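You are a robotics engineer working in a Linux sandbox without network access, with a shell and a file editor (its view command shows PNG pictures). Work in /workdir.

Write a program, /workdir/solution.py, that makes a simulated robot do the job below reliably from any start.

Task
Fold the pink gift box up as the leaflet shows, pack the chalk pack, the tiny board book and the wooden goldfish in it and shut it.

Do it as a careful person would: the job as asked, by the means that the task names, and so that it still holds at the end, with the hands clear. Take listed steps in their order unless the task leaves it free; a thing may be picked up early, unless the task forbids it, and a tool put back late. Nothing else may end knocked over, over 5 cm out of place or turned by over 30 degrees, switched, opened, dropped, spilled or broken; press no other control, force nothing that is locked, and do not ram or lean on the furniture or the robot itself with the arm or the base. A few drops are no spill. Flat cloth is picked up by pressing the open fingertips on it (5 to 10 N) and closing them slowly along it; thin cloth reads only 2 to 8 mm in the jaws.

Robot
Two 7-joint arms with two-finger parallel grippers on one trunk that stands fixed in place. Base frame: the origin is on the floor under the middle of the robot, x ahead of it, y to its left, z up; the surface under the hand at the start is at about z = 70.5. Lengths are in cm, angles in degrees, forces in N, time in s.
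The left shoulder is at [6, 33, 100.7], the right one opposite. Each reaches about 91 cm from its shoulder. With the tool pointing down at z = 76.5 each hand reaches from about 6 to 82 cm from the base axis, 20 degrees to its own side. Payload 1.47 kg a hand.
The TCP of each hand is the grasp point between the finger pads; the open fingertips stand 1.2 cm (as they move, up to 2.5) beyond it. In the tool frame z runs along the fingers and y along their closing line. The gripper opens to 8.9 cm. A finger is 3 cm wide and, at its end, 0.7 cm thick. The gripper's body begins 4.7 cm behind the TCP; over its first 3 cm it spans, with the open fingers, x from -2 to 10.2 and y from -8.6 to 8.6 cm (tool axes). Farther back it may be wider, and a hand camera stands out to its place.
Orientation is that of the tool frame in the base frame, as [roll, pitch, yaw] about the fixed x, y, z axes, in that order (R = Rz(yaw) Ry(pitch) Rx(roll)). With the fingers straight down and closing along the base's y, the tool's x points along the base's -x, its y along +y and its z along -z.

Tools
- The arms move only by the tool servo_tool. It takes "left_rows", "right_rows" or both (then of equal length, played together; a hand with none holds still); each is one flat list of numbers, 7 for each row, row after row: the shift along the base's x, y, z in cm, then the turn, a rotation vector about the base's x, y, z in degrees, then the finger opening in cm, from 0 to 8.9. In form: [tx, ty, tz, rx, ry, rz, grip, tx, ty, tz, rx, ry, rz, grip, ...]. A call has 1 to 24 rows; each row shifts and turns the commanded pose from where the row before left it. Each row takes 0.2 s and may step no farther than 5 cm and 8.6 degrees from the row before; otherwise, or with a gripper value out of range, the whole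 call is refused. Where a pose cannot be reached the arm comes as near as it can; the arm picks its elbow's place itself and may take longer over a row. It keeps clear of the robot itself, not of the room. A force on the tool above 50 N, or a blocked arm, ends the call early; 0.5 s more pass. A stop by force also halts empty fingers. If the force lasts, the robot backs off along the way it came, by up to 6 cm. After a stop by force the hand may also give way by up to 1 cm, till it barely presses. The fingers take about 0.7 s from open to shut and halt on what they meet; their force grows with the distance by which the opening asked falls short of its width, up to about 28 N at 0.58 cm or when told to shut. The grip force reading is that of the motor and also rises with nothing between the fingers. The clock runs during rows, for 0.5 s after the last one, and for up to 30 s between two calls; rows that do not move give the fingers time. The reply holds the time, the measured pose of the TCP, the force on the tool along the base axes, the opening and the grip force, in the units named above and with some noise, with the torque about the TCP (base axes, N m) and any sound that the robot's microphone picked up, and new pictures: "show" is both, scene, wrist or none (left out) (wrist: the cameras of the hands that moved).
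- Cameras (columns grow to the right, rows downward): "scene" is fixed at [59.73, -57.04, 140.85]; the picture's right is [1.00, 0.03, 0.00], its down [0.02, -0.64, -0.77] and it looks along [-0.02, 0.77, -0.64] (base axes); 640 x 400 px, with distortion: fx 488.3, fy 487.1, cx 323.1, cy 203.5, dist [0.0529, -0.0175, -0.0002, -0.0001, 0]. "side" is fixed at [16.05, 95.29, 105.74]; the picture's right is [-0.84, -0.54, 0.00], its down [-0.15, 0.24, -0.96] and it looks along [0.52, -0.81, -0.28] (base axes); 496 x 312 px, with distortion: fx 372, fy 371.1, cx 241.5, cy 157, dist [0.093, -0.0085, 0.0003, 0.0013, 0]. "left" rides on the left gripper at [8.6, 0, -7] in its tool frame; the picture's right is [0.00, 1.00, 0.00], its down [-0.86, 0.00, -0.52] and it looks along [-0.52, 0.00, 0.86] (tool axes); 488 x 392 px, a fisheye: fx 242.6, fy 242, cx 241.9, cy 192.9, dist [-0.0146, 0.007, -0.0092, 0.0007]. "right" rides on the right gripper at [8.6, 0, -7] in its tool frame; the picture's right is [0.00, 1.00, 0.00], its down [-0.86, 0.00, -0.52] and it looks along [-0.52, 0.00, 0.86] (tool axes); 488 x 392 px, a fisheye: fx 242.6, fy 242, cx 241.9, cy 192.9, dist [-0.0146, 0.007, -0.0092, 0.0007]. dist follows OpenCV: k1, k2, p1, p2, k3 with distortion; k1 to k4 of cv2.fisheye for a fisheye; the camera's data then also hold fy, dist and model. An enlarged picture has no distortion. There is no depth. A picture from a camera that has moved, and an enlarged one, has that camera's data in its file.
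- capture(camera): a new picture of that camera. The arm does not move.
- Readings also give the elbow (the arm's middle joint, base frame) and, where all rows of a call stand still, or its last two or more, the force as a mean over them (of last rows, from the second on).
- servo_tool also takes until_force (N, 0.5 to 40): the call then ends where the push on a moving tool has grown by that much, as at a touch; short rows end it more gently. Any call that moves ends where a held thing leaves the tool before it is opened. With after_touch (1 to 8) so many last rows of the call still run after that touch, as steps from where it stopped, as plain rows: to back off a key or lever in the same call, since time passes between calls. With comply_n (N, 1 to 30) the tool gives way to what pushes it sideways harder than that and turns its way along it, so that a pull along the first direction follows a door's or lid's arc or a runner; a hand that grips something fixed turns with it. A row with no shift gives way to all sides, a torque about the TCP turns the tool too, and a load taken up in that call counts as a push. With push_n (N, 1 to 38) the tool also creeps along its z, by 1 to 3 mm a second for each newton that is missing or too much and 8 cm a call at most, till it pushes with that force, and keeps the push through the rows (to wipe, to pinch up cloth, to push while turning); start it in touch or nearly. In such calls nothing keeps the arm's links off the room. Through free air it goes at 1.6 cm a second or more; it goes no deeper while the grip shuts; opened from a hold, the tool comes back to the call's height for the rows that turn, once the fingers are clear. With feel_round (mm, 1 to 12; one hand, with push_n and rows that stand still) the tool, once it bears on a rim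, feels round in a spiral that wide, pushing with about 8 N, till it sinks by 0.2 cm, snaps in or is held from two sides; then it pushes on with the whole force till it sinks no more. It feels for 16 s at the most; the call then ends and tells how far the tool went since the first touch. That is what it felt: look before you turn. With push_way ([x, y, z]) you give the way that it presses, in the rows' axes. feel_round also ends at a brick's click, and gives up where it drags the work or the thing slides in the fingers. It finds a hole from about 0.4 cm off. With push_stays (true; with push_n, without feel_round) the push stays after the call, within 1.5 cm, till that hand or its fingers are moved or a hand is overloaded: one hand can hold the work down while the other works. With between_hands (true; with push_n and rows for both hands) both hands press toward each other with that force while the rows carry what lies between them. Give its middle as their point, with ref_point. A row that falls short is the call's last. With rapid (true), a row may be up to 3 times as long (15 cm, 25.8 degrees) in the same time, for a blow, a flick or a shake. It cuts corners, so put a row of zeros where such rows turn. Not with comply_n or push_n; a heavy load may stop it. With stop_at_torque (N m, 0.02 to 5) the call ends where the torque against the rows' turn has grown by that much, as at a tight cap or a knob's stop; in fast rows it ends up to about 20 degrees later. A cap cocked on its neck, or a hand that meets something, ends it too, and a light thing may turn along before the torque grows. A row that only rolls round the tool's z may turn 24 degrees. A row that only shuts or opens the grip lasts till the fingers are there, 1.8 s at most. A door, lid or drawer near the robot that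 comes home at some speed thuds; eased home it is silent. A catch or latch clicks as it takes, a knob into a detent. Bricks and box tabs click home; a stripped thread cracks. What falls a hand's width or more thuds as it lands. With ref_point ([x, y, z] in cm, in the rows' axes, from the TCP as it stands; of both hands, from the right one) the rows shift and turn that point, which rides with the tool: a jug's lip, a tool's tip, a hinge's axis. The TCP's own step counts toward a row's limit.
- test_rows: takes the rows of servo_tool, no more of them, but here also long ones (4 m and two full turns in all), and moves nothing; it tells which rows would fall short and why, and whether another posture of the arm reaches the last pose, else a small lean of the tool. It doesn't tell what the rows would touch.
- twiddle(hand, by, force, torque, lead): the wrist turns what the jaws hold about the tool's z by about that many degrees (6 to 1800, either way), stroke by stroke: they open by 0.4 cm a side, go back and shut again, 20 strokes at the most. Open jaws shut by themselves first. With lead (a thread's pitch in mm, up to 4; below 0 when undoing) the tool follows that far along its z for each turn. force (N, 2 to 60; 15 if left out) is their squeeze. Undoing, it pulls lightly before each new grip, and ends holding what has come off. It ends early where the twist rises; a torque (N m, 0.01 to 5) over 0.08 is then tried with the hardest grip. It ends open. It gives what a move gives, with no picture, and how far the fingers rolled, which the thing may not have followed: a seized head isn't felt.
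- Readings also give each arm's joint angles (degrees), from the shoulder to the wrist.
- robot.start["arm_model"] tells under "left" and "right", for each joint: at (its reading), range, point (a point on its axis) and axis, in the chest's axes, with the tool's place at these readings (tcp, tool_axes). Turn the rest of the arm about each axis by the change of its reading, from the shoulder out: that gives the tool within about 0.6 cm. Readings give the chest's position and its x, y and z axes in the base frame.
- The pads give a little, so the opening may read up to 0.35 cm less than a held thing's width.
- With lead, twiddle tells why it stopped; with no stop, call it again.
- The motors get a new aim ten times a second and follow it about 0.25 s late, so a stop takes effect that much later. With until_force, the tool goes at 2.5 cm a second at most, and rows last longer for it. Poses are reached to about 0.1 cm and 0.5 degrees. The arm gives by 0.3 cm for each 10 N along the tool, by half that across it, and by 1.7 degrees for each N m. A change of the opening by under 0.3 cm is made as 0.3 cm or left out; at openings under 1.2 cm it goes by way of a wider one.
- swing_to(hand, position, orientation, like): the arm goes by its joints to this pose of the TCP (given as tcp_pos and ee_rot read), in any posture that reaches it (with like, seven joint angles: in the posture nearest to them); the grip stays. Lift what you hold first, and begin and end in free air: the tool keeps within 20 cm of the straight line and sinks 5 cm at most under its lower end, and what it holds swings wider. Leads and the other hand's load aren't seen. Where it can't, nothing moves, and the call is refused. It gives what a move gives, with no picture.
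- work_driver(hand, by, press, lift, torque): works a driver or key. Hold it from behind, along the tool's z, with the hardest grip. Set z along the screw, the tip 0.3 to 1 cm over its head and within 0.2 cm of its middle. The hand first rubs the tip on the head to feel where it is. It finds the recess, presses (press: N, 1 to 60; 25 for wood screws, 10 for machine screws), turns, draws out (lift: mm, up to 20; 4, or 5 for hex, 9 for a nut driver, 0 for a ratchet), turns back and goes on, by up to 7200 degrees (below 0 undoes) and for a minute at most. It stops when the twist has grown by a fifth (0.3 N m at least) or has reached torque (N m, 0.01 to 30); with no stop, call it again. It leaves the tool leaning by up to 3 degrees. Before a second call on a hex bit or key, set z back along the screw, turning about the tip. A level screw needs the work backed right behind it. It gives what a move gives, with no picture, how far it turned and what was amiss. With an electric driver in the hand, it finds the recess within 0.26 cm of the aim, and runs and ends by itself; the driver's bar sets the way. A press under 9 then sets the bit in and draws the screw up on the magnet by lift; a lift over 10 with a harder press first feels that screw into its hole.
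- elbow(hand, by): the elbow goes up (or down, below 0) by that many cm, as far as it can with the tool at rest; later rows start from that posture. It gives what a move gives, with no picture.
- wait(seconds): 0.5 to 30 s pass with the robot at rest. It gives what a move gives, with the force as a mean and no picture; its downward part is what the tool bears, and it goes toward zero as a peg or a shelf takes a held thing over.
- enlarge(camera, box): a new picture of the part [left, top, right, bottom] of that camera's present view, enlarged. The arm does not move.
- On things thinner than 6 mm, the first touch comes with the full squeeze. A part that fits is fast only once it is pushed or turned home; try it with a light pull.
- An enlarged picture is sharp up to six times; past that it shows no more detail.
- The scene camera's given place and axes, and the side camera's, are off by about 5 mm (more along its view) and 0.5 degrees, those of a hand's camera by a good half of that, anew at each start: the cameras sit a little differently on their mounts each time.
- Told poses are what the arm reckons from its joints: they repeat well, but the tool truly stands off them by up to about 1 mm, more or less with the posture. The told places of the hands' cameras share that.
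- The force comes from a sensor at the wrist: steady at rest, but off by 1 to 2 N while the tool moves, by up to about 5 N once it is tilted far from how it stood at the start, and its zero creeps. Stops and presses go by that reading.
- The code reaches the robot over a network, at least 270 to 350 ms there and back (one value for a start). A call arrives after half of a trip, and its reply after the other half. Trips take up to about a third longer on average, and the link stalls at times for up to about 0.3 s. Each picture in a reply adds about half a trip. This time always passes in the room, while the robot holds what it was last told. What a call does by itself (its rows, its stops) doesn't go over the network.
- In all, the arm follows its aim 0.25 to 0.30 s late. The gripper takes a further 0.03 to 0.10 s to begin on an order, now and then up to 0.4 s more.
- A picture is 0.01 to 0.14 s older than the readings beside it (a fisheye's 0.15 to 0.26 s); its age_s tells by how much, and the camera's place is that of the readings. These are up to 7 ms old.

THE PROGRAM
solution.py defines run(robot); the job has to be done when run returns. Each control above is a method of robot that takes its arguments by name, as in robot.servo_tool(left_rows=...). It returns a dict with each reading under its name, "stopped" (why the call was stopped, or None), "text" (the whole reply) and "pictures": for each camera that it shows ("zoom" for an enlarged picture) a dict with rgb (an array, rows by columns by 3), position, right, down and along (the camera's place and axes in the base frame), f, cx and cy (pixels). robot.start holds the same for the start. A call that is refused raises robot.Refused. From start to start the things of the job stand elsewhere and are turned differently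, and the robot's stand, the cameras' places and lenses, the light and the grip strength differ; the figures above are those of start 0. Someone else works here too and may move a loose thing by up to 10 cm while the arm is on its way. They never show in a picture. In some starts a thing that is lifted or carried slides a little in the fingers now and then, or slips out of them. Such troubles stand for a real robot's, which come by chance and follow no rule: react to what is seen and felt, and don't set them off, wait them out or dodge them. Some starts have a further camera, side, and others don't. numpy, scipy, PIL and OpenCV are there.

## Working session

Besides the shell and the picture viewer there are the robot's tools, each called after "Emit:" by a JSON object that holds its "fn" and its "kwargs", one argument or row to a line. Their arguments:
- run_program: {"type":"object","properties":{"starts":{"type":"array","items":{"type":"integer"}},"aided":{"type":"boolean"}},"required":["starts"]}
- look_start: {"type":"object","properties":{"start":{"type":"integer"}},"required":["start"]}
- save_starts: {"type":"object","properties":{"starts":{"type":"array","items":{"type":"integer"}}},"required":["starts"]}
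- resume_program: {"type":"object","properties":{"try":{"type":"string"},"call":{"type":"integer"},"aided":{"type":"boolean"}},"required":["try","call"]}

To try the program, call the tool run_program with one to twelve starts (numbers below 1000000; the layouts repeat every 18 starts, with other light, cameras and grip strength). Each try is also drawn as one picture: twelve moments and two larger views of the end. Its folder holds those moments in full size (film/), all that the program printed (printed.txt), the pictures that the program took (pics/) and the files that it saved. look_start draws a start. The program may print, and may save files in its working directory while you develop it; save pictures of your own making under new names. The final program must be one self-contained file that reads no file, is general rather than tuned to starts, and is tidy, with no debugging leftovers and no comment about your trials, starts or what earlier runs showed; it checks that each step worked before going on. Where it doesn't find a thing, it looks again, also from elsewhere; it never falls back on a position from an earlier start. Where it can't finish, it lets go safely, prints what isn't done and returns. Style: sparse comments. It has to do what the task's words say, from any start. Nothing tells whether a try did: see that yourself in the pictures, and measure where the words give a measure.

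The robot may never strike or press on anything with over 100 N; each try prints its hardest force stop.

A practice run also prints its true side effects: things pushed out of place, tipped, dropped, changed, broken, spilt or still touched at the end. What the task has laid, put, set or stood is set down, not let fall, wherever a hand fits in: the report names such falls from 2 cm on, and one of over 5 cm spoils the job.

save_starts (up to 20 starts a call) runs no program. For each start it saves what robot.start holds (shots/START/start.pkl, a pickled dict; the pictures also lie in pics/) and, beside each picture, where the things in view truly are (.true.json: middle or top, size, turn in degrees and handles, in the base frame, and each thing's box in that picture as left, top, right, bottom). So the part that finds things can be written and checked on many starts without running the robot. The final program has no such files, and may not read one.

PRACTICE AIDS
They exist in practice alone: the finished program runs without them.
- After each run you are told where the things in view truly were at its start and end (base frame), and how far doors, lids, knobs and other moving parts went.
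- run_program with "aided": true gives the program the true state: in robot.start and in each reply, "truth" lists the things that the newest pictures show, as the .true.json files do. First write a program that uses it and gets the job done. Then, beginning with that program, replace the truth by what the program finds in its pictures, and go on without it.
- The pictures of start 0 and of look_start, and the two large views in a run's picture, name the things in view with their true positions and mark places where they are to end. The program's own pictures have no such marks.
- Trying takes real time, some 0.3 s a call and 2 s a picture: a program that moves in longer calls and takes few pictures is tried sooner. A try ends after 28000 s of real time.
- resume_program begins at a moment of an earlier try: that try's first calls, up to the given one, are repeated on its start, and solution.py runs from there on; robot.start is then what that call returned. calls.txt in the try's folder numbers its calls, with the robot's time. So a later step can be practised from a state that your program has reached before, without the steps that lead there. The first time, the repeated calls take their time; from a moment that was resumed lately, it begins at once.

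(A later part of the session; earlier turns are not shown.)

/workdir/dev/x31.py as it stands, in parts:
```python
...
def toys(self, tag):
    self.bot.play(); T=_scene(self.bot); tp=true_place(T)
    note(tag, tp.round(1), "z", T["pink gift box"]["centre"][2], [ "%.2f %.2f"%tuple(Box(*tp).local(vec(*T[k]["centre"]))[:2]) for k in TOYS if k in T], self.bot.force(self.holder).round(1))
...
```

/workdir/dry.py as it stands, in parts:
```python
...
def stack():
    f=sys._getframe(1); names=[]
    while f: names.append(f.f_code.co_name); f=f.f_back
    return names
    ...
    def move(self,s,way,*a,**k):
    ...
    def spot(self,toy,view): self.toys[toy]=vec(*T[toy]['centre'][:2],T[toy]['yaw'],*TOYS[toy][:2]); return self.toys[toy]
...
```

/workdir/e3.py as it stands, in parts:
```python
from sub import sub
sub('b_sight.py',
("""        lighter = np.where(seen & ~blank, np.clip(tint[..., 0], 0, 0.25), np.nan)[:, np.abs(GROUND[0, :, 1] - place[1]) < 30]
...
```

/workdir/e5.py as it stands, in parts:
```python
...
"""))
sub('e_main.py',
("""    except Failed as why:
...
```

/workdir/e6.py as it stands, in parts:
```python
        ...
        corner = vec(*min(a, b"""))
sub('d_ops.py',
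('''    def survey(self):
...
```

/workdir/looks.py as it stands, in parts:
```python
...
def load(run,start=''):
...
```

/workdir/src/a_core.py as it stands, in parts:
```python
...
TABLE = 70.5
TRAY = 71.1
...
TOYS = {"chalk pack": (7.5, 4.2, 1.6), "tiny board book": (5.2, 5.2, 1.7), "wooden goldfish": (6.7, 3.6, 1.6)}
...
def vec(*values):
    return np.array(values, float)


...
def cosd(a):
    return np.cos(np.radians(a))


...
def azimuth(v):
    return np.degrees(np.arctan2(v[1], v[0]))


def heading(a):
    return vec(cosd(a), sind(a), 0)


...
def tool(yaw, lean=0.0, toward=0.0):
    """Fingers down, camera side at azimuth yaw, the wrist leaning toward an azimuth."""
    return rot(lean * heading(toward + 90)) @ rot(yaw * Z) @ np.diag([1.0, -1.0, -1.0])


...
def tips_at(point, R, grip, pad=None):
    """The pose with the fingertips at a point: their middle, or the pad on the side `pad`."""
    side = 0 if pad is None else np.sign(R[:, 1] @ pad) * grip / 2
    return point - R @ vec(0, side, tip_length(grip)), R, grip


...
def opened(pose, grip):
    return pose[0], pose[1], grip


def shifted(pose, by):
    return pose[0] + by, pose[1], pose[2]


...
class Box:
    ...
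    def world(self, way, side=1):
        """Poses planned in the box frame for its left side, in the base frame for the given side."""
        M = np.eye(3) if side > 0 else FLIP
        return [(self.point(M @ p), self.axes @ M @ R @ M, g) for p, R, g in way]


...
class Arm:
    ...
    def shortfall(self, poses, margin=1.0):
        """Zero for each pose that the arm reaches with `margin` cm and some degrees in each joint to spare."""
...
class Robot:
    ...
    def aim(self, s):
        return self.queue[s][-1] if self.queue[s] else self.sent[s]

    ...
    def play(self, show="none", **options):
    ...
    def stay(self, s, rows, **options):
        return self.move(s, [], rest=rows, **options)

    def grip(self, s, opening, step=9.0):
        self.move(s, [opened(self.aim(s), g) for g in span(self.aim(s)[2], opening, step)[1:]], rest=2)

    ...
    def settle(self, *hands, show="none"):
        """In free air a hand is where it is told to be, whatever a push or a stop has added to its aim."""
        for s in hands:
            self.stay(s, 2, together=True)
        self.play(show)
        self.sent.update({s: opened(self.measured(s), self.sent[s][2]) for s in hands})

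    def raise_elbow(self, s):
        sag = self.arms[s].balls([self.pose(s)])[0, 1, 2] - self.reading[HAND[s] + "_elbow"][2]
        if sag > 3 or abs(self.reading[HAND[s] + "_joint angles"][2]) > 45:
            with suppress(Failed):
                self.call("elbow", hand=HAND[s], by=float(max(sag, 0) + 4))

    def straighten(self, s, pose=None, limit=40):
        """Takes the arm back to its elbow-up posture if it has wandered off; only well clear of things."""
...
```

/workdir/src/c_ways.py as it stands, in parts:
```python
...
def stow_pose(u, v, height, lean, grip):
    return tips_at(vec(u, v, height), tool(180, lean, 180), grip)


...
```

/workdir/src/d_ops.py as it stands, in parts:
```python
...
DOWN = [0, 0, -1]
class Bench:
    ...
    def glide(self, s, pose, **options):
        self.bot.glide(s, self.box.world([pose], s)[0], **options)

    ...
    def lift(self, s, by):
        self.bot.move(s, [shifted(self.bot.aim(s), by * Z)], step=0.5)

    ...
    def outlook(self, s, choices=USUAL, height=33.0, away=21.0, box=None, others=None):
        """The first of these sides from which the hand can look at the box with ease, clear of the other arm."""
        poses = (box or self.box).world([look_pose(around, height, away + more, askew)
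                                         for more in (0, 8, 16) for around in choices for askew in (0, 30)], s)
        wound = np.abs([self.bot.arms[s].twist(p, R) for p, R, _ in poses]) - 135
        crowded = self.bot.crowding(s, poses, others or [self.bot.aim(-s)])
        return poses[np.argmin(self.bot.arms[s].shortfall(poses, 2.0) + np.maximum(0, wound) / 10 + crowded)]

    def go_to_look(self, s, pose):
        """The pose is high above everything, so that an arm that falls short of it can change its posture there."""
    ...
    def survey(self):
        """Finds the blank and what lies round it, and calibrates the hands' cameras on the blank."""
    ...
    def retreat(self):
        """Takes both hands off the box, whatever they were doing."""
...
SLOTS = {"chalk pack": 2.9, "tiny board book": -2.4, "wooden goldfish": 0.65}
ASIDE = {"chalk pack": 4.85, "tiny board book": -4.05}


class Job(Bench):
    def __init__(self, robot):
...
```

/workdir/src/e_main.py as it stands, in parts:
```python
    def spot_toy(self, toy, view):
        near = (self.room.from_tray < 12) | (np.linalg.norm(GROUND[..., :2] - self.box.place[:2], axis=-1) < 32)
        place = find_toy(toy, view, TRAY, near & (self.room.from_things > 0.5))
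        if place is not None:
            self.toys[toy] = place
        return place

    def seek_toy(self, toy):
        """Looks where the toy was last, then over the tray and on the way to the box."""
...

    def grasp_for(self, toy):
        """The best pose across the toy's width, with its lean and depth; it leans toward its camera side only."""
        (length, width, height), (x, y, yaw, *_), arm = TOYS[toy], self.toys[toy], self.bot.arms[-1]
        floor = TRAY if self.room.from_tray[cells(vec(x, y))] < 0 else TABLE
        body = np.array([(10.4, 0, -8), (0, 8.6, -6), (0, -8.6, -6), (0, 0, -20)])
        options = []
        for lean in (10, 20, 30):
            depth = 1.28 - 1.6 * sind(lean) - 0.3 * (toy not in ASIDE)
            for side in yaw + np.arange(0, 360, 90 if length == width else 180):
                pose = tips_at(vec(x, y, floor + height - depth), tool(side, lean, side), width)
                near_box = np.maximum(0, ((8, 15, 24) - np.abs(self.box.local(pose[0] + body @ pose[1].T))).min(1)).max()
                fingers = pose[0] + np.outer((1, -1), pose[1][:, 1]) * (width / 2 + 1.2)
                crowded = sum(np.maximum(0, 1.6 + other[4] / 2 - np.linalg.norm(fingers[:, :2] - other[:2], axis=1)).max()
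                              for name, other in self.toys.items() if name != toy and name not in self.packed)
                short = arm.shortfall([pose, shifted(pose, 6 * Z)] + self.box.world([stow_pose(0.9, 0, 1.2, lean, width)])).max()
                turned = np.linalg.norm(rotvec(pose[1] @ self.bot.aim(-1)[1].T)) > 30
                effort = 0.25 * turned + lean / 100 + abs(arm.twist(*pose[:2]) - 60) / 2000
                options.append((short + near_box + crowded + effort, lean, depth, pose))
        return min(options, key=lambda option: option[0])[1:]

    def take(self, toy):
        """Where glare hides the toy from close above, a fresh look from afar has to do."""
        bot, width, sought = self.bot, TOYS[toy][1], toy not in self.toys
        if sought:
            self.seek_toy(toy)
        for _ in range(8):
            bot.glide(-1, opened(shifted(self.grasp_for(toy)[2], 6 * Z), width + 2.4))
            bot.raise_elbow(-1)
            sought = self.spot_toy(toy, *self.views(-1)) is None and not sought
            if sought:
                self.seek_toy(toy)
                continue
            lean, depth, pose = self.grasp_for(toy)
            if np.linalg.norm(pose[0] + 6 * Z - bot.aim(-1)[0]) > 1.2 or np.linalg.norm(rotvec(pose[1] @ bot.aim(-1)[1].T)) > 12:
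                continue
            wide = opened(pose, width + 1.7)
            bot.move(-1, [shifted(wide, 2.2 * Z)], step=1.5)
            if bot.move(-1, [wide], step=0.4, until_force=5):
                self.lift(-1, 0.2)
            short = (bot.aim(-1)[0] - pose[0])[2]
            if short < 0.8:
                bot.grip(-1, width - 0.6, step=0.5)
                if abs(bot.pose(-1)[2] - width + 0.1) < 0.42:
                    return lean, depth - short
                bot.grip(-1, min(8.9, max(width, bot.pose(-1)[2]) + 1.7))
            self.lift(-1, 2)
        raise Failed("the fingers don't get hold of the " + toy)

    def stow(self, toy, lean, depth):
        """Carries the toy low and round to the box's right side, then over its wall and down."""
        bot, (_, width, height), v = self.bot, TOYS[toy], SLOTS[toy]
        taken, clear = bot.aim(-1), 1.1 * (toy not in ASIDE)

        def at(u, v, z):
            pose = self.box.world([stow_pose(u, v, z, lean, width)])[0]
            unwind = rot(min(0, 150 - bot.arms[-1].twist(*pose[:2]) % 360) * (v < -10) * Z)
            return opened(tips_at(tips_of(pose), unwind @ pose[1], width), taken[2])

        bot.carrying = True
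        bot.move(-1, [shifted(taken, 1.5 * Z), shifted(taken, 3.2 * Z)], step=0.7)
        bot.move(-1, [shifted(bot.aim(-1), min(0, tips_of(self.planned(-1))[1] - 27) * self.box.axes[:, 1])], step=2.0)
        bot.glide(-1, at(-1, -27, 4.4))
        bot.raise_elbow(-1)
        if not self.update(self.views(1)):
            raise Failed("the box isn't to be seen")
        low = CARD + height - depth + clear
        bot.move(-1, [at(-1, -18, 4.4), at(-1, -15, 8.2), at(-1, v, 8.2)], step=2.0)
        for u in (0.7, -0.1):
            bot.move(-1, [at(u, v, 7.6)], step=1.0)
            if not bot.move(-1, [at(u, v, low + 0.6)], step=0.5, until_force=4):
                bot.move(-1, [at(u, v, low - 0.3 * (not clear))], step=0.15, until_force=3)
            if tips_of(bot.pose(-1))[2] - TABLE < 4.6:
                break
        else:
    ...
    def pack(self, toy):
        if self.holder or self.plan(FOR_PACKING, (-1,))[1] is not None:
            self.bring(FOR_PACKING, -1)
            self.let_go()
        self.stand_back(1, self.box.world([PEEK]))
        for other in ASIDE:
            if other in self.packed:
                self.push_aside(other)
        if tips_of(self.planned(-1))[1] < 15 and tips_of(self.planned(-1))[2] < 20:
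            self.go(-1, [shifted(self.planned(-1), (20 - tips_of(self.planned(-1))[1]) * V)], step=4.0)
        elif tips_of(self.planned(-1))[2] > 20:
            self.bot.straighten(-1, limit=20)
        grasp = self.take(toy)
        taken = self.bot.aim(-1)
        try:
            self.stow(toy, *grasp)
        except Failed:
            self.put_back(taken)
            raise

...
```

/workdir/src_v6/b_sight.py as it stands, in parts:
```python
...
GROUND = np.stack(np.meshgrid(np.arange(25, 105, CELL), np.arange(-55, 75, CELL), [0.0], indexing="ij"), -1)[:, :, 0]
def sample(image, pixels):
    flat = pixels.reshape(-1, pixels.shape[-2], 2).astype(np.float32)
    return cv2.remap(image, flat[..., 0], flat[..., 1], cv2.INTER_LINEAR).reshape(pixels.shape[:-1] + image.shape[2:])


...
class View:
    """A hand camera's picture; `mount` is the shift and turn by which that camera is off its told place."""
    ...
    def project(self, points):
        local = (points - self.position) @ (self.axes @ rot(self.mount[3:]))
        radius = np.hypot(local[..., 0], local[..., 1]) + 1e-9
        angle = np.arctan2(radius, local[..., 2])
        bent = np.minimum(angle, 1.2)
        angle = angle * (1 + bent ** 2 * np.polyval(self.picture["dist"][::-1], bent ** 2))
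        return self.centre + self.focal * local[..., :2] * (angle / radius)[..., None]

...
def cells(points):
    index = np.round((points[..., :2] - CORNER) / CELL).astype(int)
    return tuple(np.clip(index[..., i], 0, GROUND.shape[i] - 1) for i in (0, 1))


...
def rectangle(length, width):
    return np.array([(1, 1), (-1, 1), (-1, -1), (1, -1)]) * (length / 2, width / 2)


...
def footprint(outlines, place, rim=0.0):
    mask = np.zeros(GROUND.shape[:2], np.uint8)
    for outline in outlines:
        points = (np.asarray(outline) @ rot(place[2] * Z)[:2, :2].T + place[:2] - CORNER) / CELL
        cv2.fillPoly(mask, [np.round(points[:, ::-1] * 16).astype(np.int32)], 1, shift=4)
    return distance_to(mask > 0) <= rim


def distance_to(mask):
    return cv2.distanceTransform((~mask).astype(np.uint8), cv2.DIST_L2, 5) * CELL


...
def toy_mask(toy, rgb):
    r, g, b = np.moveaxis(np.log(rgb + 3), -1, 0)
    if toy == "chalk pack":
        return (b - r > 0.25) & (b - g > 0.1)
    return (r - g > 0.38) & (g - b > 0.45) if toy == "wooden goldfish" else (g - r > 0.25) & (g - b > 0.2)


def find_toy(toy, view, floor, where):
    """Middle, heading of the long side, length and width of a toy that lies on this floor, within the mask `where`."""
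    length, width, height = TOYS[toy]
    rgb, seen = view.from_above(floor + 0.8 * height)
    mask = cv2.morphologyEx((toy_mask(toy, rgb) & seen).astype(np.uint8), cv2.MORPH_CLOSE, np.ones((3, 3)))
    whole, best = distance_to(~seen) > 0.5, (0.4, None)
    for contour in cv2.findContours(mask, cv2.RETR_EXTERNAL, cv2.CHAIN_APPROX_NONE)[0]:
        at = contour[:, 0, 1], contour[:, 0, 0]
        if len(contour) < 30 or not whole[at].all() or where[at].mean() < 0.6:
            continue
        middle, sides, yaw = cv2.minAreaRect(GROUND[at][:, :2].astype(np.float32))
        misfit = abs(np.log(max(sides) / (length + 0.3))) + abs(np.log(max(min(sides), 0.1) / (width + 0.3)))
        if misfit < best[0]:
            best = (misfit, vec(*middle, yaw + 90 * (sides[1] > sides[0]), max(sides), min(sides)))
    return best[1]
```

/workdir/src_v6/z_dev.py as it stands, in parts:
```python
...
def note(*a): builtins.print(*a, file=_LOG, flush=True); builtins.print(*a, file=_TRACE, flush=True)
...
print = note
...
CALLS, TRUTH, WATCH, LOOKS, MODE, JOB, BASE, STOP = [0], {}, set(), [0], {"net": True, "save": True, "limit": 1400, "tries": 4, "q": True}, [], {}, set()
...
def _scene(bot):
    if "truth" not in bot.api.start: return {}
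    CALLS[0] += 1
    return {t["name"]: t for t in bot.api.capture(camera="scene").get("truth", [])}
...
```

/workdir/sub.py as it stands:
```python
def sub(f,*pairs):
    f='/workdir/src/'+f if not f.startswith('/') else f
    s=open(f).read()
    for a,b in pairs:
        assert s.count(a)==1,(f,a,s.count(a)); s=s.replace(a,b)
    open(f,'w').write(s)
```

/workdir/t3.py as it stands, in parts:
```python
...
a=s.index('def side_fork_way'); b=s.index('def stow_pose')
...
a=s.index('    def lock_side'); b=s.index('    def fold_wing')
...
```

```bash
cd /workdir; cat > fish.py <<'E'
import json,glob,sys,numpy as np,cv2
src="".join(open(f).read() for f in sorted(glob.glob("src/[a-y]_*.py")))
exec(src)
tiles=[]
for f in sorted(glob.glob("runs/082_start10*/pics/*_right.png")):
    d=json.load(open(f[:-4]+".json"))
    if not tiles: print(d.keys())
    pic={k:(np.array(v) if isinstance(v,list) else v) for k,v in d.items()}
    pic["rgb"]=cv2.imread(f)[...,::-1]
    v=View(pic,np.zeros(6),None)
    p=find_toy("wooden goldfish",v,TRAY,np.ones(GROUND.shape[:2],bool))
    if p is None: continue
    g=np.stack(np.meshgrid(np.arange(-5,5,.05),np.arange(-5,5,.05),[0.],indexing="ij"),-1)[:,:,0]
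    rgb=sample(v.rgb,v.project(g+vec(p[0],p[1],TRAY+1.28)))
    m=toy_mask("wooden goldfish",rgb)
    dt=cv2.distanceTransform(m.astype(np.uint8),cv2.DIST_L2,5)
    pk=g[np.unravel_index(dt.argmax(),dt.shape)]
    print(f,p.round(2),"peak",(pk@heading(p[2])).round(2),(pk@heading(p[2]+90)).round(2),"centroid",(g[m].mean(0)@heading(p[2])).round(2))
    t=np.clip(rgb,0,255).astype(np.uint8).copy(); t[m&(dt<1.5)]=(0,0,255); t[::20,::20]=255; tiles.append(t)
tiles=tiles[:15]; tiles+=[tiles[0]*0]*(15-len(tiles))
cv2.imwrite("fish.png",np.vstack([np.hstack(tiles[i:i+5]) for i in (0,5,10)])[...,::-1])
E
python fish.py
```

```text
dict_keys(['position', 'right', 'down', 'along', 'f', 'cx', 'cy', 'fy', 'dist', 'model', 'age_s'])
dict_keys(['position', 'right', 'down', 'along', 'f', 'cx', 'cy', 'fy', 'dist', 'model', 'age_s'])
runs/082_start1013/pics/005_right.png [ 75.62 -11.62  90.     6.75   3.75] peak 0.65 0.0 centroid -0.03
runs/082_start1013/pics/025_right.png [ 75.62 -11.75  90.     7.     3.25] peak 0.95 0.05 centroid 0.02
runs/082_start1013/pics/044_right.png [ 75.62 -11.88  90.     7.25   3.25] peak 0.95 0.0 centroid 0.12
runs/082_start1013/pics/052_right.png [ 75.7  -11.43  99.46   7.56   3.53] peak 0.86 0.01 centroid 0.0
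runs/082_start1013/pics/054_right.png [ 75.81 -11.24 104.04   7.28   3.52] peak 0.98 0.01 centroid 0.03
runs/082_start1013/pics/068_right.png [ 75.03 -10.24  94.09   7.11   3.54] peak 0.1 -0.06 centroid -0.01
runs/082_start1013/pics/072_right.png [ 75.83 -11.01 101.31   7.21   3.58] peak 0.76 -0.0 centroid 0.0
runs/082_start1013/pics/074_right.png [ 75.85 -11.04 104.04   7.28   3.46] peak 0.72 -0.02 centroid -0.01
runs/082_start1013/pics/077_right.png [ 75.8  -11.14 101.31   7.35   3.48] peak 0.86 -0.02 centroid 0.02
runs/082_start1013/pics/084_right.png [ 75.61 -11.3  101.31   7.31   3.43] peak 0.96 -0.04 centroid 0.05
runs/082_start1016/pics/000_right.png [56.   -3.38 90.    6.75  4.  ] peak -0.95 -0.1 centroid -0.17
runs/082_start1016/pics/007_right.png [57.08 -3.49 93.37  7.09  3.36] peak -0.85 0.05 centroid -0.04
runs/082_start1016/pics/027_right.png [56.87 -3.39 94.09  7.29  3.35] peak -0.1 -0.04 centroid 0.02
runs/082_start1016/pics/046_right.png [57.25 -3.38 90.    7.25  3.5 ] peak 0.05 0.0 centroid 0.08
runs/082_start1016/pics/063_right.png [57.61 -3.17 99.46  7.36  3.45] peak -0.05 0.01 centroid 0.07
```

View /workdir/fish.png

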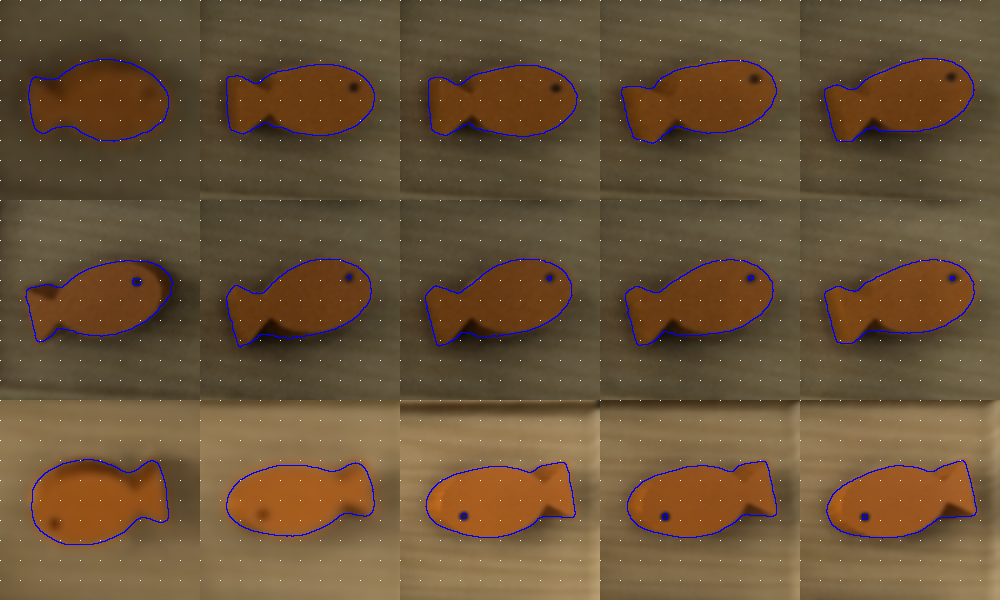

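```bash
cd /workdir; rm -rf src_v7; cp -r src src_v7; cat > ed1.py <<'E'
from sub import sub
sub('b_sight.py',
('''    """Middle, heading of the long side, length and width of a toy that lies on this floor, within the mask `where`."""''',
 '''    """A toy on this floor, within the mask `where`: its middle, its heading, and how far that way it is widest."""'''),
('''            best = (misfit, vec(*middle, yaw + 90 * (sides[1] > sides[0]), max(sides), min(sides)))
''','''            yaw += 90 * (sides[1] > sides[0])
            depth = distance_to(cv2.fillPoly(np.zeros_like(mask), [contour], 1) == 0)
            best = (misfit, vec(*middle, yaw, np.average((GROUND - (*middle, 0)) @ heading(yaw), weights=depth ** 8)))
'''))
sub('e_main.py',
('''    def grasp_for(self, toy):
        """The best pose across the toy's width, with its lean and depth; it leans toward its camera side only."""
        (length, width, height), (x, y, yaw, *_), arm = TOYS[toy], self.toys[toy], self.bot.arms[-1]
        floor = TRAY if self.room.from_tray[cells(vec(x, y))] < 0 else TABLE
''','''    def top_of(self, toy):
        place = self.toys[toy]
        return vec(*place[:2], (TRAY if self.room.from_tray[cells(place)] < 0 else TABLE) + TOYS[toy][2])

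    def others_out(self, toy):
        return {name: place for name, place in self.toys.items() if name != toy and name not in self.packed}

    def grasp_for(self, toy):
        """The best grasp across the toy where it is widest; the hand leans toward its camera side only."""
        (length, width, _), (yaw, widest), arm = TOYS[toy], self.toys[toy][2:], self.bot.arms[-1]
'''),
('''        for lean in (10, 20, 30):
            depth''','''        for lean in (10, 20):
            depth'''),
('''                pose = tips_at(vec(x, y, floor + height - depth), tool(side, lean, side), width)
''','''                off = widest * cosd(side - yaw) * (toy not in ASIDE) - 0.035 * (lean - 10)
                pose = tips_at(self.top_of(toy) + off * heading(side) - depth * Z, tool(side, lean, side), width)
'''),
('''1.6 + other[4] / 2 - np.linalg.norm(fingers[:, :2] - other[:2], axis=1)).max()
                              for name, other in self.toys.items() if name != toy and name not in self.packed)
                short = arm.shortfall([pose, shifted(pose, 6 * Z)] + self.box.world([stow_pose(0.9, 0, 1.2, lean, width)])).max()
''','''1.7 + TOYS[name][1] / 2 - np.linalg.norm(fingers[:, :2] - other[:2], axis=1)).max()
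                              for name, other in self.others_out(toy).items())
                short = arm.shortfall([pose, shifted(pose, 6 * Z)] + self.box.world([stow_pose(0.9, 0, 1.2, lean, width)]))
'''),
('''                options.append((short + near_box + crowded + effort, lean, depth, pose))
        return min(options, key=lambda option: option[0])[1:]
''','''                options.append((short.max() + near_box + crowded + effort, Grasp(pose, lean, depth, off, short[:2].max())))
        return min(options, key=lambda option: option[0])[1]

    def draw_near(self, toy):
        """A toy at the end of the arm's reach is drawn nearer under the fingertips, to a free spot on the same floor."""
        bot, top, shoulder = self.bot, self.top_of(toy), self.bot.arms[-1].shoulder

        def cost(spot):
            off_rim = self.room.from_tray[cells(spot)] * np.sign(self.room.from_tray[cells(top)])
            crowded = sum(max(0, 8 - np.linalg.norm(spot[:2] - other[:2])) for other in self.others_out(toy).values())
            return np.linalg.norm(spot - shoulder) + 2 * (max(0, 4.5 - off_rim) + crowded)

        near = azimuth(shoulder - top)
        goal = min((top + far * heading(near + a) for far in (3, 5.5) for a in range(-60, 61, 15)), key=cost)
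        pose = tips_at(top + 0.3 * Z, tool(near + 90, 25, near), 0.0)
        bot.glide(-1, shifted(pose, 5 * Z))
        bot.raise_elbow(-1)
        bot.move(-1, [shifted(pose, 1.5 * Z)], step=1.5)
        bot.move(-1, [shifted(pose, -0.6 * Z)], step=0.25, until_force=3)
        bot.stay(-1, 3, push_n=4, push_way=DOWN)
        bot.move(-1, [shifted(bot.aim(-1), goal - top)], step=0.5, rest=1, push_n=4, push_way=DOWN)
        self.lift(-1, 3)
        bot.settle(-1)
        self.toys[toy][:2] = goal[:2]
'''),
('''        for _ in range(8):
            bot.glide(-1, opened(shifted(self.grasp_for(toy)[2], 6 * Z), width + 2.4))
''','''        for turn in range(8):
            if self.grasp_for(toy).short > 0.2 and turn % 2 == 0:
                self.draw_near(toy)
            bot.glide(-1, opened(shifted(self.grasp_for(toy).pose, 6 * Z), width + 2.4))
'''),
('''            lean, depth, pose = self.grasp_for(toy)
''','''            grasp = self.grasp_for(toy)
            pose = grasp.pose
'''),
('''                    return lean, depth - short
''','''                    return grasp._replace(depth=grasp.depth - short)
'''),
('''    def stow(self, toy, lean, depth):''','''    def stow(self, toy, grasp):'''),
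('''stow_pose(u, v, z, lean, width)])[0]''','''stow_pose(u - 0.6 * grasp.off, v, z, grasp.lean, width)])[0]'''),
('''CARD + height - depth + clear''','''CARD + height - grasp.depth + clear'''),
('''self.stow(toy, *grasp)''','''self.stow(toy, grasp)'''))
sub('d_ops.py',
('''ASIDE = {"chalk pack": 4.85, "tiny board book": -4.05}
''','''ASIDE = {"chalk pack": 4.85, "tiny board book": -4.05}
# The fingertips are `depth` below the toy's top and `off` from its middle to the camera side; the arm lacks `short` of reach.
Grasp = namedtuple("Grasp", "pose lean depth off short")
'''))
E
python ed1.py && sed -i 's/print(f,p.round(2),"peak"/print(f,p.round(2),"peak"/' fish.py && python fish.py; cat dry.py | head -80; cat build.sh
```

```text
dict_keys(['position', 'right', 'down', 'along', 'f', 'cx', 'cy', 'fy', 'dist', 'model', 'age_s'])
dict_keys(['position', 'right', 'down', 'along', 'f', 'cx', 'cy', 'fy', 'dist', 'model', 'age_s'])
runs/082_start1013/pics/005_right.png [ 75.62 -11.62  90.     0.42] peak 0.65 0.0 centroid -0.03
runs/082_start1013/pics/025_right.png [ 75.62 -11.75  90.     0.72] peak 0.95 0.05 centroid 0.02
runs/082_start1013/pics/044_right.png [ 75.62 -11.88  90.     0.87] peak 0.95 0.0 centroid 0.12
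runs/082_start1013/pics/052_right.png [ 75.7  -11.43  99.46   0.7 ] peak 0.86 0.01 centroid 0.0
runs/082_start1013/pics/054_right.png [ 75.81 -11.24 104.04   0.7 ] peak 0.98 0.01 centroid 0.03
runs/082_start1013/pics/068_right.png [ 75.03 -10.24  94.09   0.37] peak 0.1 -0.06 centroid -0.01
runs/082_start1013/pics/072_right.png [ 75.83 -11.01 101.31   0.68] peak 0.76 -0.0 centroid 0.0
runs/082_start1013/pics/074_right.png [ 75.85 -11.04 104.04   0.68] peak 0.72 -0.02 centroid -0.01
runs/082_start1013/pics/077_right.png [ 75.8  -11.14 101.31   0.74] peak 0.86 -0.02 centroid 0.02
runs/082_start1013/pics/084_right.png [ 75.61 -11.3  101.31   0.86] peak 0.96 -0.04 centroid 0.05
runs/082_start1016/pics/000_right.png [56.   -3.38 90.   -0.7 ] peak -0.95 -0.1 centroid -0.17
runs/082_start1016/pics/007_right.png [57.08 -3.49 93.37 -0.48] peak -0.85 0.05 centroid -0.04
runs/082_start1016/pics/027_right.png [56.87 -3.39 94.09 -0.42] peak -0.1 -0.04 centroid 0.02
runs/082_start1016/pics/046_right.png [57.25 -3.38 90.   -0.35] peak 0.05 0.0 centroid 0.08
runs/082_start1016/pics/063_right.png [57.61 -3.17 99.46 -0.32] peak -0.05 0.01 centroid 0.07
# dry run without physics: python3 dry.py [layouts]
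import sys,pickle,json,os,glob
os.makedirs('/tmp/dry%d'%os.getpid(),exist_ok=True)
code=''.join(open(f).read() for f in sorted(glob.glob('/workdir/src/*.py')))
chk=open('/workdir/chk.py').read().split('\n',2)[2]
EDGES=[40.5,40.5,35,45,35,50,45,40.5,40.5,40.5,45,45,40.5,40.5,40.5,40.5,35,45]
def stack():
    f=sys._getframe(1); names=[]
    while f: names.append(f.f_code.co_name); f=f.f_back
    return names
def one(n):
    G={}; os.chdir('/tmp/dry%d'%os.getpid()); exec(compile(code,'sol','exec'),G); exec(chk,G); np=G['np']; globals().update({k:G[k] for k in 'vec rot Rotation HAND tips_of TABLE Box TOYS PANELS'.split()})
    st=pickle.load(open(f'/workdir/shots/{n%18}/start.pkl','rb')); T={}; st.pop('truth',None)
    for c in ('scene','left','right'):
        for t in json.load(open(f'/workdir/shots/{n%18}/pics/000_{c}.true.json'))['things']: T[t['name']]=t
    JOB=G['JOB']; worst={}; G['MODE']['save']=False; TAG={}
    mv=G['Robot'].move
    def move(self,s,way,*a,**k):
        names=stack(); j=JOB[0]; ang=None
        if j.box is not None: ang=dict(j.box.angles)|(j.before if 'enter' in names else {})
        tag=('/'.join([x for x in names if (x in G['Job'].__dict__ or x in G['Bench'].__dict__) and x not in('go','do','work','fold_side')][::-1]),ang,'glide' in names or 'leave' in names or 'enter' in names)
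        opts={x:k.pop(x) for x in list(k) if x not in('step','turn','rest','together')}
        if opts or self.queue[-s] and not k.get('together'): self.play()
        n0=len(self.queue[s]); mv(self,s,way,*a,**k)
        for p in self.queue[s][n0:]: TAG.setdefault(tuple(p[0].round(2)),tag)
        return bool(opts) and self.play(**opts)
    G['Robot'].move=move
    class Fake:
        Refused=KeyError; start=st
        def __init__(s):
            s.p={h:(vec(*st[h+'_tcp_pos']),Rotation.from_euler('xyz',st[h+'_ee_rot'],degrees=True).as_matrix(),8.9) for h in HAND.values()}; s.t=0; s.arms={h:G['Arm'](st,h) for h in HAND.values()}
        def reply(s,stopped=None,text='',show=None):
            r={'t':round(s.t),'stopped':stopped,'text':text}; names=stack(); j=JOB[0]
            if show: r['pictures']={h:dict(st['pictures'][h]) for h in HAND.values()}; s.t+=2
            for h,(p,R,g) in s.p.items():
                if g==0 and 'pinch' in names: f=sys._getframe(1)
                while g==0 and 'pinch' in names:
                    if f.f_code.co_name=='pinch': g=f.f_locals['pose'][2]
                    f=f.f_back
                if g==0 and j.holder and HAND[j.holder]==h and j.held_at.opening: g=j.held_at.pose[2]
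                if 'take' in names and g<5 and abs(tips_of((p,R,g))[2]-72)<1: g+=.5
                r.update({h+'_tcp_pos':p,h+'_ee_rot':Rotation.from_matrix(R).as_euler('xyz',degrees=True),h+'_grip_width':g,h+'_wrist_force':[0,0,3],h+'_elbow':[0,0,200],h+'_joint angles':s.arms[h].solve([(p,R)])[0][0] if show or 'go_to_look' in names or 'straighten' in names else np.zeros(7)})
            return r
        def servo_tool(s,left_rows=None,right_rows=None,until_force=None,show=None,**k):
            assert not(left_rows and right_rows) or len(left_rows)==len(right_rows)
            names=stack(); stop=None; PP={}
            for h,given in (('left',left_rows),('right',right_rows)):
                if not given: continue
                rows=np.reshape(given,(-1,7)); assert len(rows)<=24
                assert np.linalg.norm(rows[:,:3],axis=1).max()<=5 and np.linalg.norm(rows[:,3:6],axis=1).max()<=8.6 and 0<=rows[:,6].min() and rows[:,6].max()<=8.9,rows
                if until_force==2.5: rows=rows[:int(len(rows)*.48)]; stop='touch'
                P=PP[h]=[]
                for r in rows:
                    p,R,g=s.p[h]; s.p[h]=(p+r[:3],rot(r[3:6])@R,r[6]); P.append(s.p[h])
            dt=np.full(len(rows),.2)
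            if until_force: dt=np.maximum(dt,np.linalg.norm(rows[:,:3],axis=1)/2.5)
            s.t+=dt.sum()+.9
            j=JOB[0]; B=j.box
            for h,P in PP.items():
                m=s.arms[h].solve(P)[1]; o='left' if h=='right' else 'right'; tree=None
                for i,q in enumerate(P):
                    who,ang,free=TAG.get(tuple(q[0].round(2)),('?',None,False))
                    if m[i]>.3: worst[who+' REACH '+h]=min(worst.get(who+' REACH '+h,9),-m[i])
                    if not(CHECK and B is not None and j.room is not None and i%2==0): continue
                    loc=lambda q:(B.local(q[0]),B.axes.T@q[1],q[2])
                    if tree is None or o in PP: tree=G['cKDTree'](np.concatenate(list(G['hand_pts'](loc(PP[o][i] if o in PP else s.p[o])).values()))[::3])
                    pts=np.concatenate(list(G['hand_pts'](loc(q)).values()))[::3]; near=pts[(abs(pts[:,0]-8)<22)&(abs(pts[:,1])<24)&(pts[:,2]<25)]
                    D={'hands':tree.query(pts)[0].min()-1}
                    if not any(w in who for w in('take','stow','put_back')): D['room']=j.room.clearance(B.point(pts)).min()+.5
                    if len(near) and free and ang and ('leave' not in who or np.linalg.norm(tips_of(loc(q))*[1,1,1])>22): D.update({k:G['dist'](near,k,ang) for k in PANELS})
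                    for k,d in D.items():
                        key=who+' '+h[0]+' '+k
                        if d<.6: worst[key]=min(worst.get(key,9),d)
            return s.reply(stop,show=show)
        def swing_to(s,hand,position,orientation,like): s.p[hand]=(vec(*position),Rotation.from_euler('xyz',orientation,degrees=True).as_matrix(),s.p[hand][2]); return s.reply()
        def wait(s,seconds): s.t+=seconds; return s.reply()
    J=G['Job']; stowed=set()
    def spot(self,toy,view): self.toys[toy]=vec(*T[toy]['centre'][:2],T[toy]['yaw'],*TOYS[toy][:2]); return self.toys[toy]
    J.spot_toy=spot; so=J.stow
    def stow(self,toy,*a): so(self,toy,*a); stowed.add(toy)
#!/bin/bash
# dev build: ./build.sh dev/xN.py
cd /workdir; cat src/[a-y]_*.py src/z_dev.py $1 > solution.py; python3 -m pyflakes solution.py 2>/dev/null | grep -v redefinition; python3 -c "import ast;ast.parse(open('solution.py').read())"
```

```bash
cd /workdir; cat > ed2.py <<'E'
from sub import sub
sub('e_main.py',
('''            if self.grasp_for(toy).short > 0.2 and turn % 2 == 0:
                self.draw_near(toy)
''','''            if turn % 2 == 0 and self.grasp_for(toy).short > 0.2:
                self.seek_toy(toy)
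                if self.grasp_for(toy).short > 0.2:
                    self.draw_near(toy)
'''))
E
python ed2.py; sed -i "s/T\[toy\]\['yaw'\],\*TOYS\[toy\]\[:2\])/T[toy]['yaw'],.7)/" dry.py; sed -n 80,120p dry.py; time python dry.py 5 3 6 10 11 17 2>&1 | cut -c1-220 | tail -60
```

```text
    def stow(self,toy,*a): so(self,toy,*a); stowed.add(toy)
    J.stow=stow
    G['find_toy']=lambda toy,*a: vec(*JOB[0].box.point(vec(.7,G['SLOTS'][toy],0))[:2],0,*TOYS[toy][:2]) if toy in stowed else None
    ss=J.lock_side
    def lock_side(self,s,f): ss(self,s,f); self.seated.add(s); self.box.angles.update({HAND[s] + " top": 90, HAND[s] + " inner": 90, "back": 89})
    J.lock_side=lock_side
    def upd(self,views):
        if FUZZ:
            for k,v in self.before.items():
                r=rng.random(); self.box.angles[k]=np.float64(self.box.angles[k]+rng.normal()*2 if r<.72 else v+rng.normal()*5 if r<.86 else rng.uniform(-20,120))
            self.box.place=self.box.place+rng.normal(size=3)*.1
        self.before={}; return not(FUZZ and rng.random()<.03)
    if FUZZ:
        import types; rng=np.random.default_rng(n); G['MODE'].update(tries=9,limit=1e5); G['Arm'].solve=(lambda f:lambda self,poses,spare=1.:(np.tile(self.at,(len(poses),1)),np.zeros(len(poses))))(0)
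        def work(self,what,done,step,look=None):
            try: W(self,what,done,step,look)
            except G['Failed'] as e: G['note']('gave up',e)
        W=J.work; J.work=work; st0=Fake.servo_tool
        def servo(s,**k):
            r=st0(s,**k)
            if rng.random()<.01: r['stopped']='force limit at row 2'
            elif 'until_force' in k and rng.random()<.15: r['stopped']='touch'
            return r
        Fake.servo_tool=servo
    G['_update']=upd
    tp=G['true_place'](T); G['find_blank']=lambda v: tp; G['_calibrate']=lambda *a:0
    def rinit(self,views,place):
        self.edge=EDGES[n%18]; t=([t for t in T.values() if 'tray' in t['name']]+[dict(centre=[55,-21],yaw=90,size=[27,20])])[0]; self.tray=vec(*t['centre'][:2],t['yaw'],1)
        tray=G['footprint']([G['rectangle'](*t['size'][:2])],self.tray,.3); self.from_tray=G['distance_to'](tray)-G['distance_to'](~tray); m=tray&False
        for t in T.values():
            if 'gift' in t['name'] or 'tray' in t['name'] or t['name'] in TOYS or 'size' not in t or max(t['size'][:2])>40: continue
            if 'leaflet' in t['name'] and not LEAF: continue
            m|=G['footprint']([G['rectangle'](*t['size'][:2])],vec(*t['centre'][:2],t['yaw']))
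        self.from_things=G['distance_to'](m)
    G['Room'].__init__=rinit
    G['run'](Fake()); G['_LOG'].close()
    L=open('log.txt').read().split('\n')
    print('==',n,tp.round(),'edge',EDGES[n%18]); print('\n'.join(l for l in L if VERB or not l.startswith((' look','#','calib','survey'))).strip())
    print('; '.join('%s %.1f'%kv for kv in worst.items()))
FUZZ='-f' in sys.argv; CHECK='-c' in sys.argv; VERB='-v' in sys.argv; LEAF=True
for n in [int(a) for a in sys.argv[1:] if a[0]!='-']: one(n)
  plan FOR_SIDE -1 [52.5 34.   6. ] lack [0.] [0.] 0.6s
  plan FOR_PACKING -1 [52.5 20.   6. ] lack [0.] [0.] 0.8s
  plan FOR_SHUTTING 1 [ 54.5  24.  -24. ] lack [0.] [0.] 1.8s
END n 321 t 1082

== 6 [ 58.  26. -22.] edge 45
swing 3 survey/look_from:1052 left [-6  1  0 98  0 81 64]
   swing 7 survey/look_from:1052 left [-6 47  0 59 11 89 35]
   swing 11 survey/look_from:1052 left [-12   7   0 105  19  70  79]
  plan FOR_FRONT -1 [52.5 26.  -6. ] lack [0.] [0.] 0.6s
  plan FOR_BACK 1 [49.5 28.   0. ] lack [0.] [0.] 0.8s
  plan FOR_SQUARING 1 [51.5 28.   0. ] lack [0.] [0.] 0.5s
  plan FOR_EARS 1 [52.5 28.  12. ] lack [0.] [0.] 0.5s
  plan FOR_SIDE 1 [52.5 28.   6. ] lack [0.] [0.] 0.5s
  plan FOR_SIDE -1 [52.5 28.  -6. ] lack [0.] [0.] 0.5s
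  plan FOR_PACKING -1 [51.5 20.   0. ] lack [0.] [0.] 0.6s
  plan FOR_WING 1 [52.5 18.   6. ] lack [0.] [0.] 0.5s
  plan FOR_SHUTTING -1 [53.5 14.  12. ] lack [0.] [0.] 1.5s
END n 319 t 1077

== 10 [62. 17. 18.] edge 45
swing 3 survey/look_from:1052 left [-6  1  0 98  0 81 64]
   swing 7 survey/look_from:1052 left [-3 26  0 96 20 63 70]
   swing 11 survey/look_from:1052 left [ 11 -15   0 133  13  47 111]
  plan FOR_FRONT -1 [52.5 16.   6. ] lack [0.] [0.] 0.5s
  plan FOR_BACK 1 [48.5 18.   6. ] lack [0.] [0.] 0.8s
  plan FOR_SQUARING 1 [51.5 18.   6. ] lack [0.] [0.] 0.4s
  plan FOR_EARS -1 [51.5 18.   0. ] lack [0.] [0.] 0.5s
  plan FOR_WING 1 [52.5 18.   6. ] lack [0.] [0.] 0.5s
  plan FOR_SHUTTING 1 [ 53.5  18.  -18. ] lack [0.] [0.] 1.2s
END n 311 t 1055

== 11 [60. 20. -2.] edge 45
swing 3 survey/look_from:1052 left [-6  1  0 98  0 81 64]
   swing 7 survey/look_from:1052 left [-4 35  0 79 16 75 54]
   swing 11 survey/look_from:1052 left [ -2  -3   0 119  19  58 107]
  plan FOR_FRONT -1 [52.5 22.   0. ] lack [0.] [0.] 0.6s
  plan FOR_BACK 1 [49.5 24.  -6. ] lack [0.] [0.] 0.9s
  plan FOR_SQUARING 1 [51.5 24.   0. ] lack [0.] [0.] 0.5s
  plan FOR_EARS -1 [52.5 26.  -6. ] lack [0.] [0.] 0.6s
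  plan FOR_EARS 1 [52.5 26.  12. ] lack [0.] [0.] 0.6s
  plan FOR_SIDE 1 [52.5 26.   6. ] lack [0.] [0.] 0.6s
  plan FOR_SIDE -1 [52.5 32.   6. ] lack [0.] [0.] 0.7s
  plan FOR_PACKING -1 [52.5 20.   6. ] lack [0.] [0.] 0.8s
  plan FOR_SHUTTING 1 [ 54.5  22.  -24. ] lack [0.] [0.] 1.5s
END n 321 t 1081

== 17 [ 61.  19. -11.] edge 45
swing 3 survey/look_from:1052 left [-6  1  0 98  0 81 64]
   swing 7 survey/look_from:1052 left [-2 46  0 62 14 84 49]
   swing 11 survey/look_from:1052 left [ -3   4   0 110  20  62  98]
  plan FOR_FRONT -1 [52.5 20.  -6. ] lack [0.] [0.] 0.6s
  plan FOR_BACK 1 [48.5 20.   0. ] lack [0.] [0.] 0.7s
  plan FOR_SQUARING 1 [51.5 20.   0. ] lack [0.] [0.] 0.5s
  plan FOR_SIDE -1 [51.5 24.   0. ] lack [0.] [0.] 0.6s
  plan FOR_PACKING -1 [51.5 20.   0. ] lack [0.] [0.] 0.4s
  plan FOR_WING 1 [52.5 18.   6. ] lack [0.] [0.] 0.5s
  plan FOR_SHUTTING 1 [ 53.5  18.  -18. ] lack [0.] [0.] 0.7s
END n 321 t 1069

real	1m51.594s
user	1m45.399s
sys	0m3.718s
```

```bash
cd /workdir; cat > shorts.py <<'E'
import json,glob,pickle,numpy as np,types
exec("".join(open(f).read() for f in sorted(glob.glob("src/[a-y]_*.py"))))
for n in range(18):
    st=pickle.load(open(f'shots/{n}/start.pkl','rb')); T={}
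    for c in ('scene','left','right'):
        for t in json.load(open(f'shots/{n}/pics/000_{c}.true.json'))['things']: T[t['name']]=t
    j=Job(types.SimpleNamespace(start=st)); j.box=Box(52.5,20,6)
    t=([t for t in T.values() if 'tray' in t['name']]+[dict(centre=[55,-21],yaw=90,size=[27,20])])[0]
    tray=footprint([rectangle(*t['size'][:2])],vec(*t['centre'][:2],t['yaw']),.3)
    j.room=types.SimpleNamespace(from_tray=distance_to(tray)-distance_to(~tray))
    j.toys={k:vec(*T[k]['centre'][:2],T[k]['yaw'],.7) for k in TOYS}; out=[]
    for k in TOYS:
        g=j.grasp_for(k); out.append("%s %s lean %d short %.1f"%(k[:5],j.toys[k][:3].round(),g.lean,g.short)); j.packed[k]=0
    print(n,t['centre'][:2]," | ".join(out))
E
python shorts.py
cat > dev/x33.py <<'E'
MODE["net"]=False; MODE["limit"]=1500
def do(self):
    for view in self.survey():
        for toy in TOYS: self.spot_toy(toy, view)
    self.box.place=vec(56,20,10)
    for toy in TOYS:
      for k in range(2):
        try:
            self.bot.straighten(-1, limit=20)
            if k: self.seek_toy(toy); a=_scene(self.bot); self.draw_near(toy); b=_scene(self.bot); note("drawn",toy,self.toys[toy],[(n,a[n]["centre"],a[n]["yaw"],b[n]["centre"],b[n]["yaw"]) for n in a if n in b and a[n]["centre"]!=b[n]["centre"]])
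            g=self.take(toy); note("taken",toy,g[1:],self.bot.pose(-1)[2]); taken=self.bot.aim(-1)
            self.lift(-1,3); self.bot.play(); note("lifted",self.bot.pose(-1)[2], _scene(self.bot).get(toy))
            self.lift(-1,-3); self.bot.grip(-1,TOYS[toy][1]+1.9); self.lift(-1,4); self.bot.play()
        except Failed as why:
            note("FAILED",why, self.bot.reading["text"][:900]); self.retreat()
        self.go_to_look(-1,self.outlook(-1))
Job.do=do
E
./build.sh dev/x33.py
```

```text
0 [55.2, -6.6] chalk [ 60.  -0. -95.] lean 10 short 0.0 | tiny  [ 55. -11. -78.] lean 10 short 0.0 | woode [ 51.   0. -82.] lean 10 short 0.0
1 [55, -21] chalk [ 53. -26.  83.] lean 10 short 0.0 | tiny  [ 58. -16. 100.] lean 10 short 0.0 | woode [ 62. -27.  96.] lean 10 short 0.0
2 [48.8, -18.2] chalk [ 54. -12. -98.] lean 10 short 0.0 | tiny  [ 49. -23. -81.] lean 10 short 0.0 | woode [ 45. -11. -85.] lean 10 short 0.0
3 [60.6, -13.5] chalk [ 65.  -7. -94.] lean 10 short 0.0 | tiny  [ 61. -18. -77.] lean 10 short 0.0 | woode [ 56.  -7. -81.] lean 10 short 0.0
4 [53.7, -15.2] chalk [ 48.  -9. -16.] lean 10 short 0.0 | tiny  [ 58. -16.   1.] lean 10 short 0.0 | woode [ 46. -18.  -3.] lean 10 short 0.0
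5 [71.7, -4.2] chalk [ 67. -10.  81.] lean 10 short 0.0 | tiny  [72.  0. 98.] lean 10 short 0.0 | woode [ 76. -11.  94.] lean 20 short 0.0
6 [61.1, -13.0] chalk [ 56. -18.  77.] lean 10 short 0.0 | tiny  [62. -9. 94.] lean 10 short 0.0 | woode [ 64. -20.  90.] lean 10 short 0.0
7 [56.9, -23.8] chalk [ 61. -17. -93.] lean 10 short 0.0 | tiny  [ 57. -28. -76.] lean 10 short 0.0 | woode [ 52. -17. -80.] lean 10 short 0.0
8 [60.7, -9.7] chalk [ 65.  -4. -94.] lean 10 short 0.0 | tiny  [ 61. -14. -77.] lean 10 short 0.0 | woode [ 56.  -3. -81.] lean 10 short 0.0
9 [55.7, -12.4] chalk [  61.   -7. -101.] lean 10 short 0.0 | tiny  [ 55. -17. -84.] lean 10 short 0.0 | woode [ 52.  -5. -88.] lean 10 short 0.0
10 [63.3, -24.1] chalk [ 59. -31.  88.] lean 10 short 0.0 | tiny  [ 63. -20. 105.] lean 10 short 0.0 | woode [ 68. -30. 101.] lean 10 short 0.0
11 [61.0, -15.2] chalk [ 57. -22.  86.] lean 10 short 0.0 | tiny  [ 61. -11. 103.] lean 10 short 0.0 | woode [ 66. -22.  99.] lean 10 short 0.0
12 [54.8, -17.9] chalk [ 49. -23.  77.] lean 10 short 0.0 | tiny  [ 55. -14.  94.] lean 10 short 0.0 | woode [ 58. -25.  90.] lean 10 short 0.0
13 [57.2, -12.8] chalk [ 61.  -6. -90.] lean 10 short 0.0 | tiny  [ 58. -17. -73.] lean 10 short 0.0 | woode [ 52.  -7. -77.] lean 10 short 0.0
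14 [59.0, -4.5] chalk [ 63.   2. -88.] lean 10 short 0.0 | tiny  [ 60.  -9. -71.] lean 10 short 0.0 | woode [ 54.   2. -75.] lean 10 short 0.0
15 [57.3, -19.5] chalk [  64.  -22. -169.] lean 10 short 0.0 | tiny  [  53.  -21. -152.] lean 10 short 0.0 | woode [  62.  -14. -156.] lean 10 short 0.0
16 [52.8, -23.1] chalk [ 48. -29.  82.] lean 10 short 0.0 | tiny  [ 53. -19.  99.] lean 10 short 0.0 | woode [ 57. -30.  95.] lean 10 short 0.0
17 [63.1, -19.8] chalk [ 56. -16.   2.] lean 10 short 0.0 | tiny  [ 68. -19.  19.] lean 10 short 0.0 | woode [ 57. -25.  15.] lean 10 short 0.0
```

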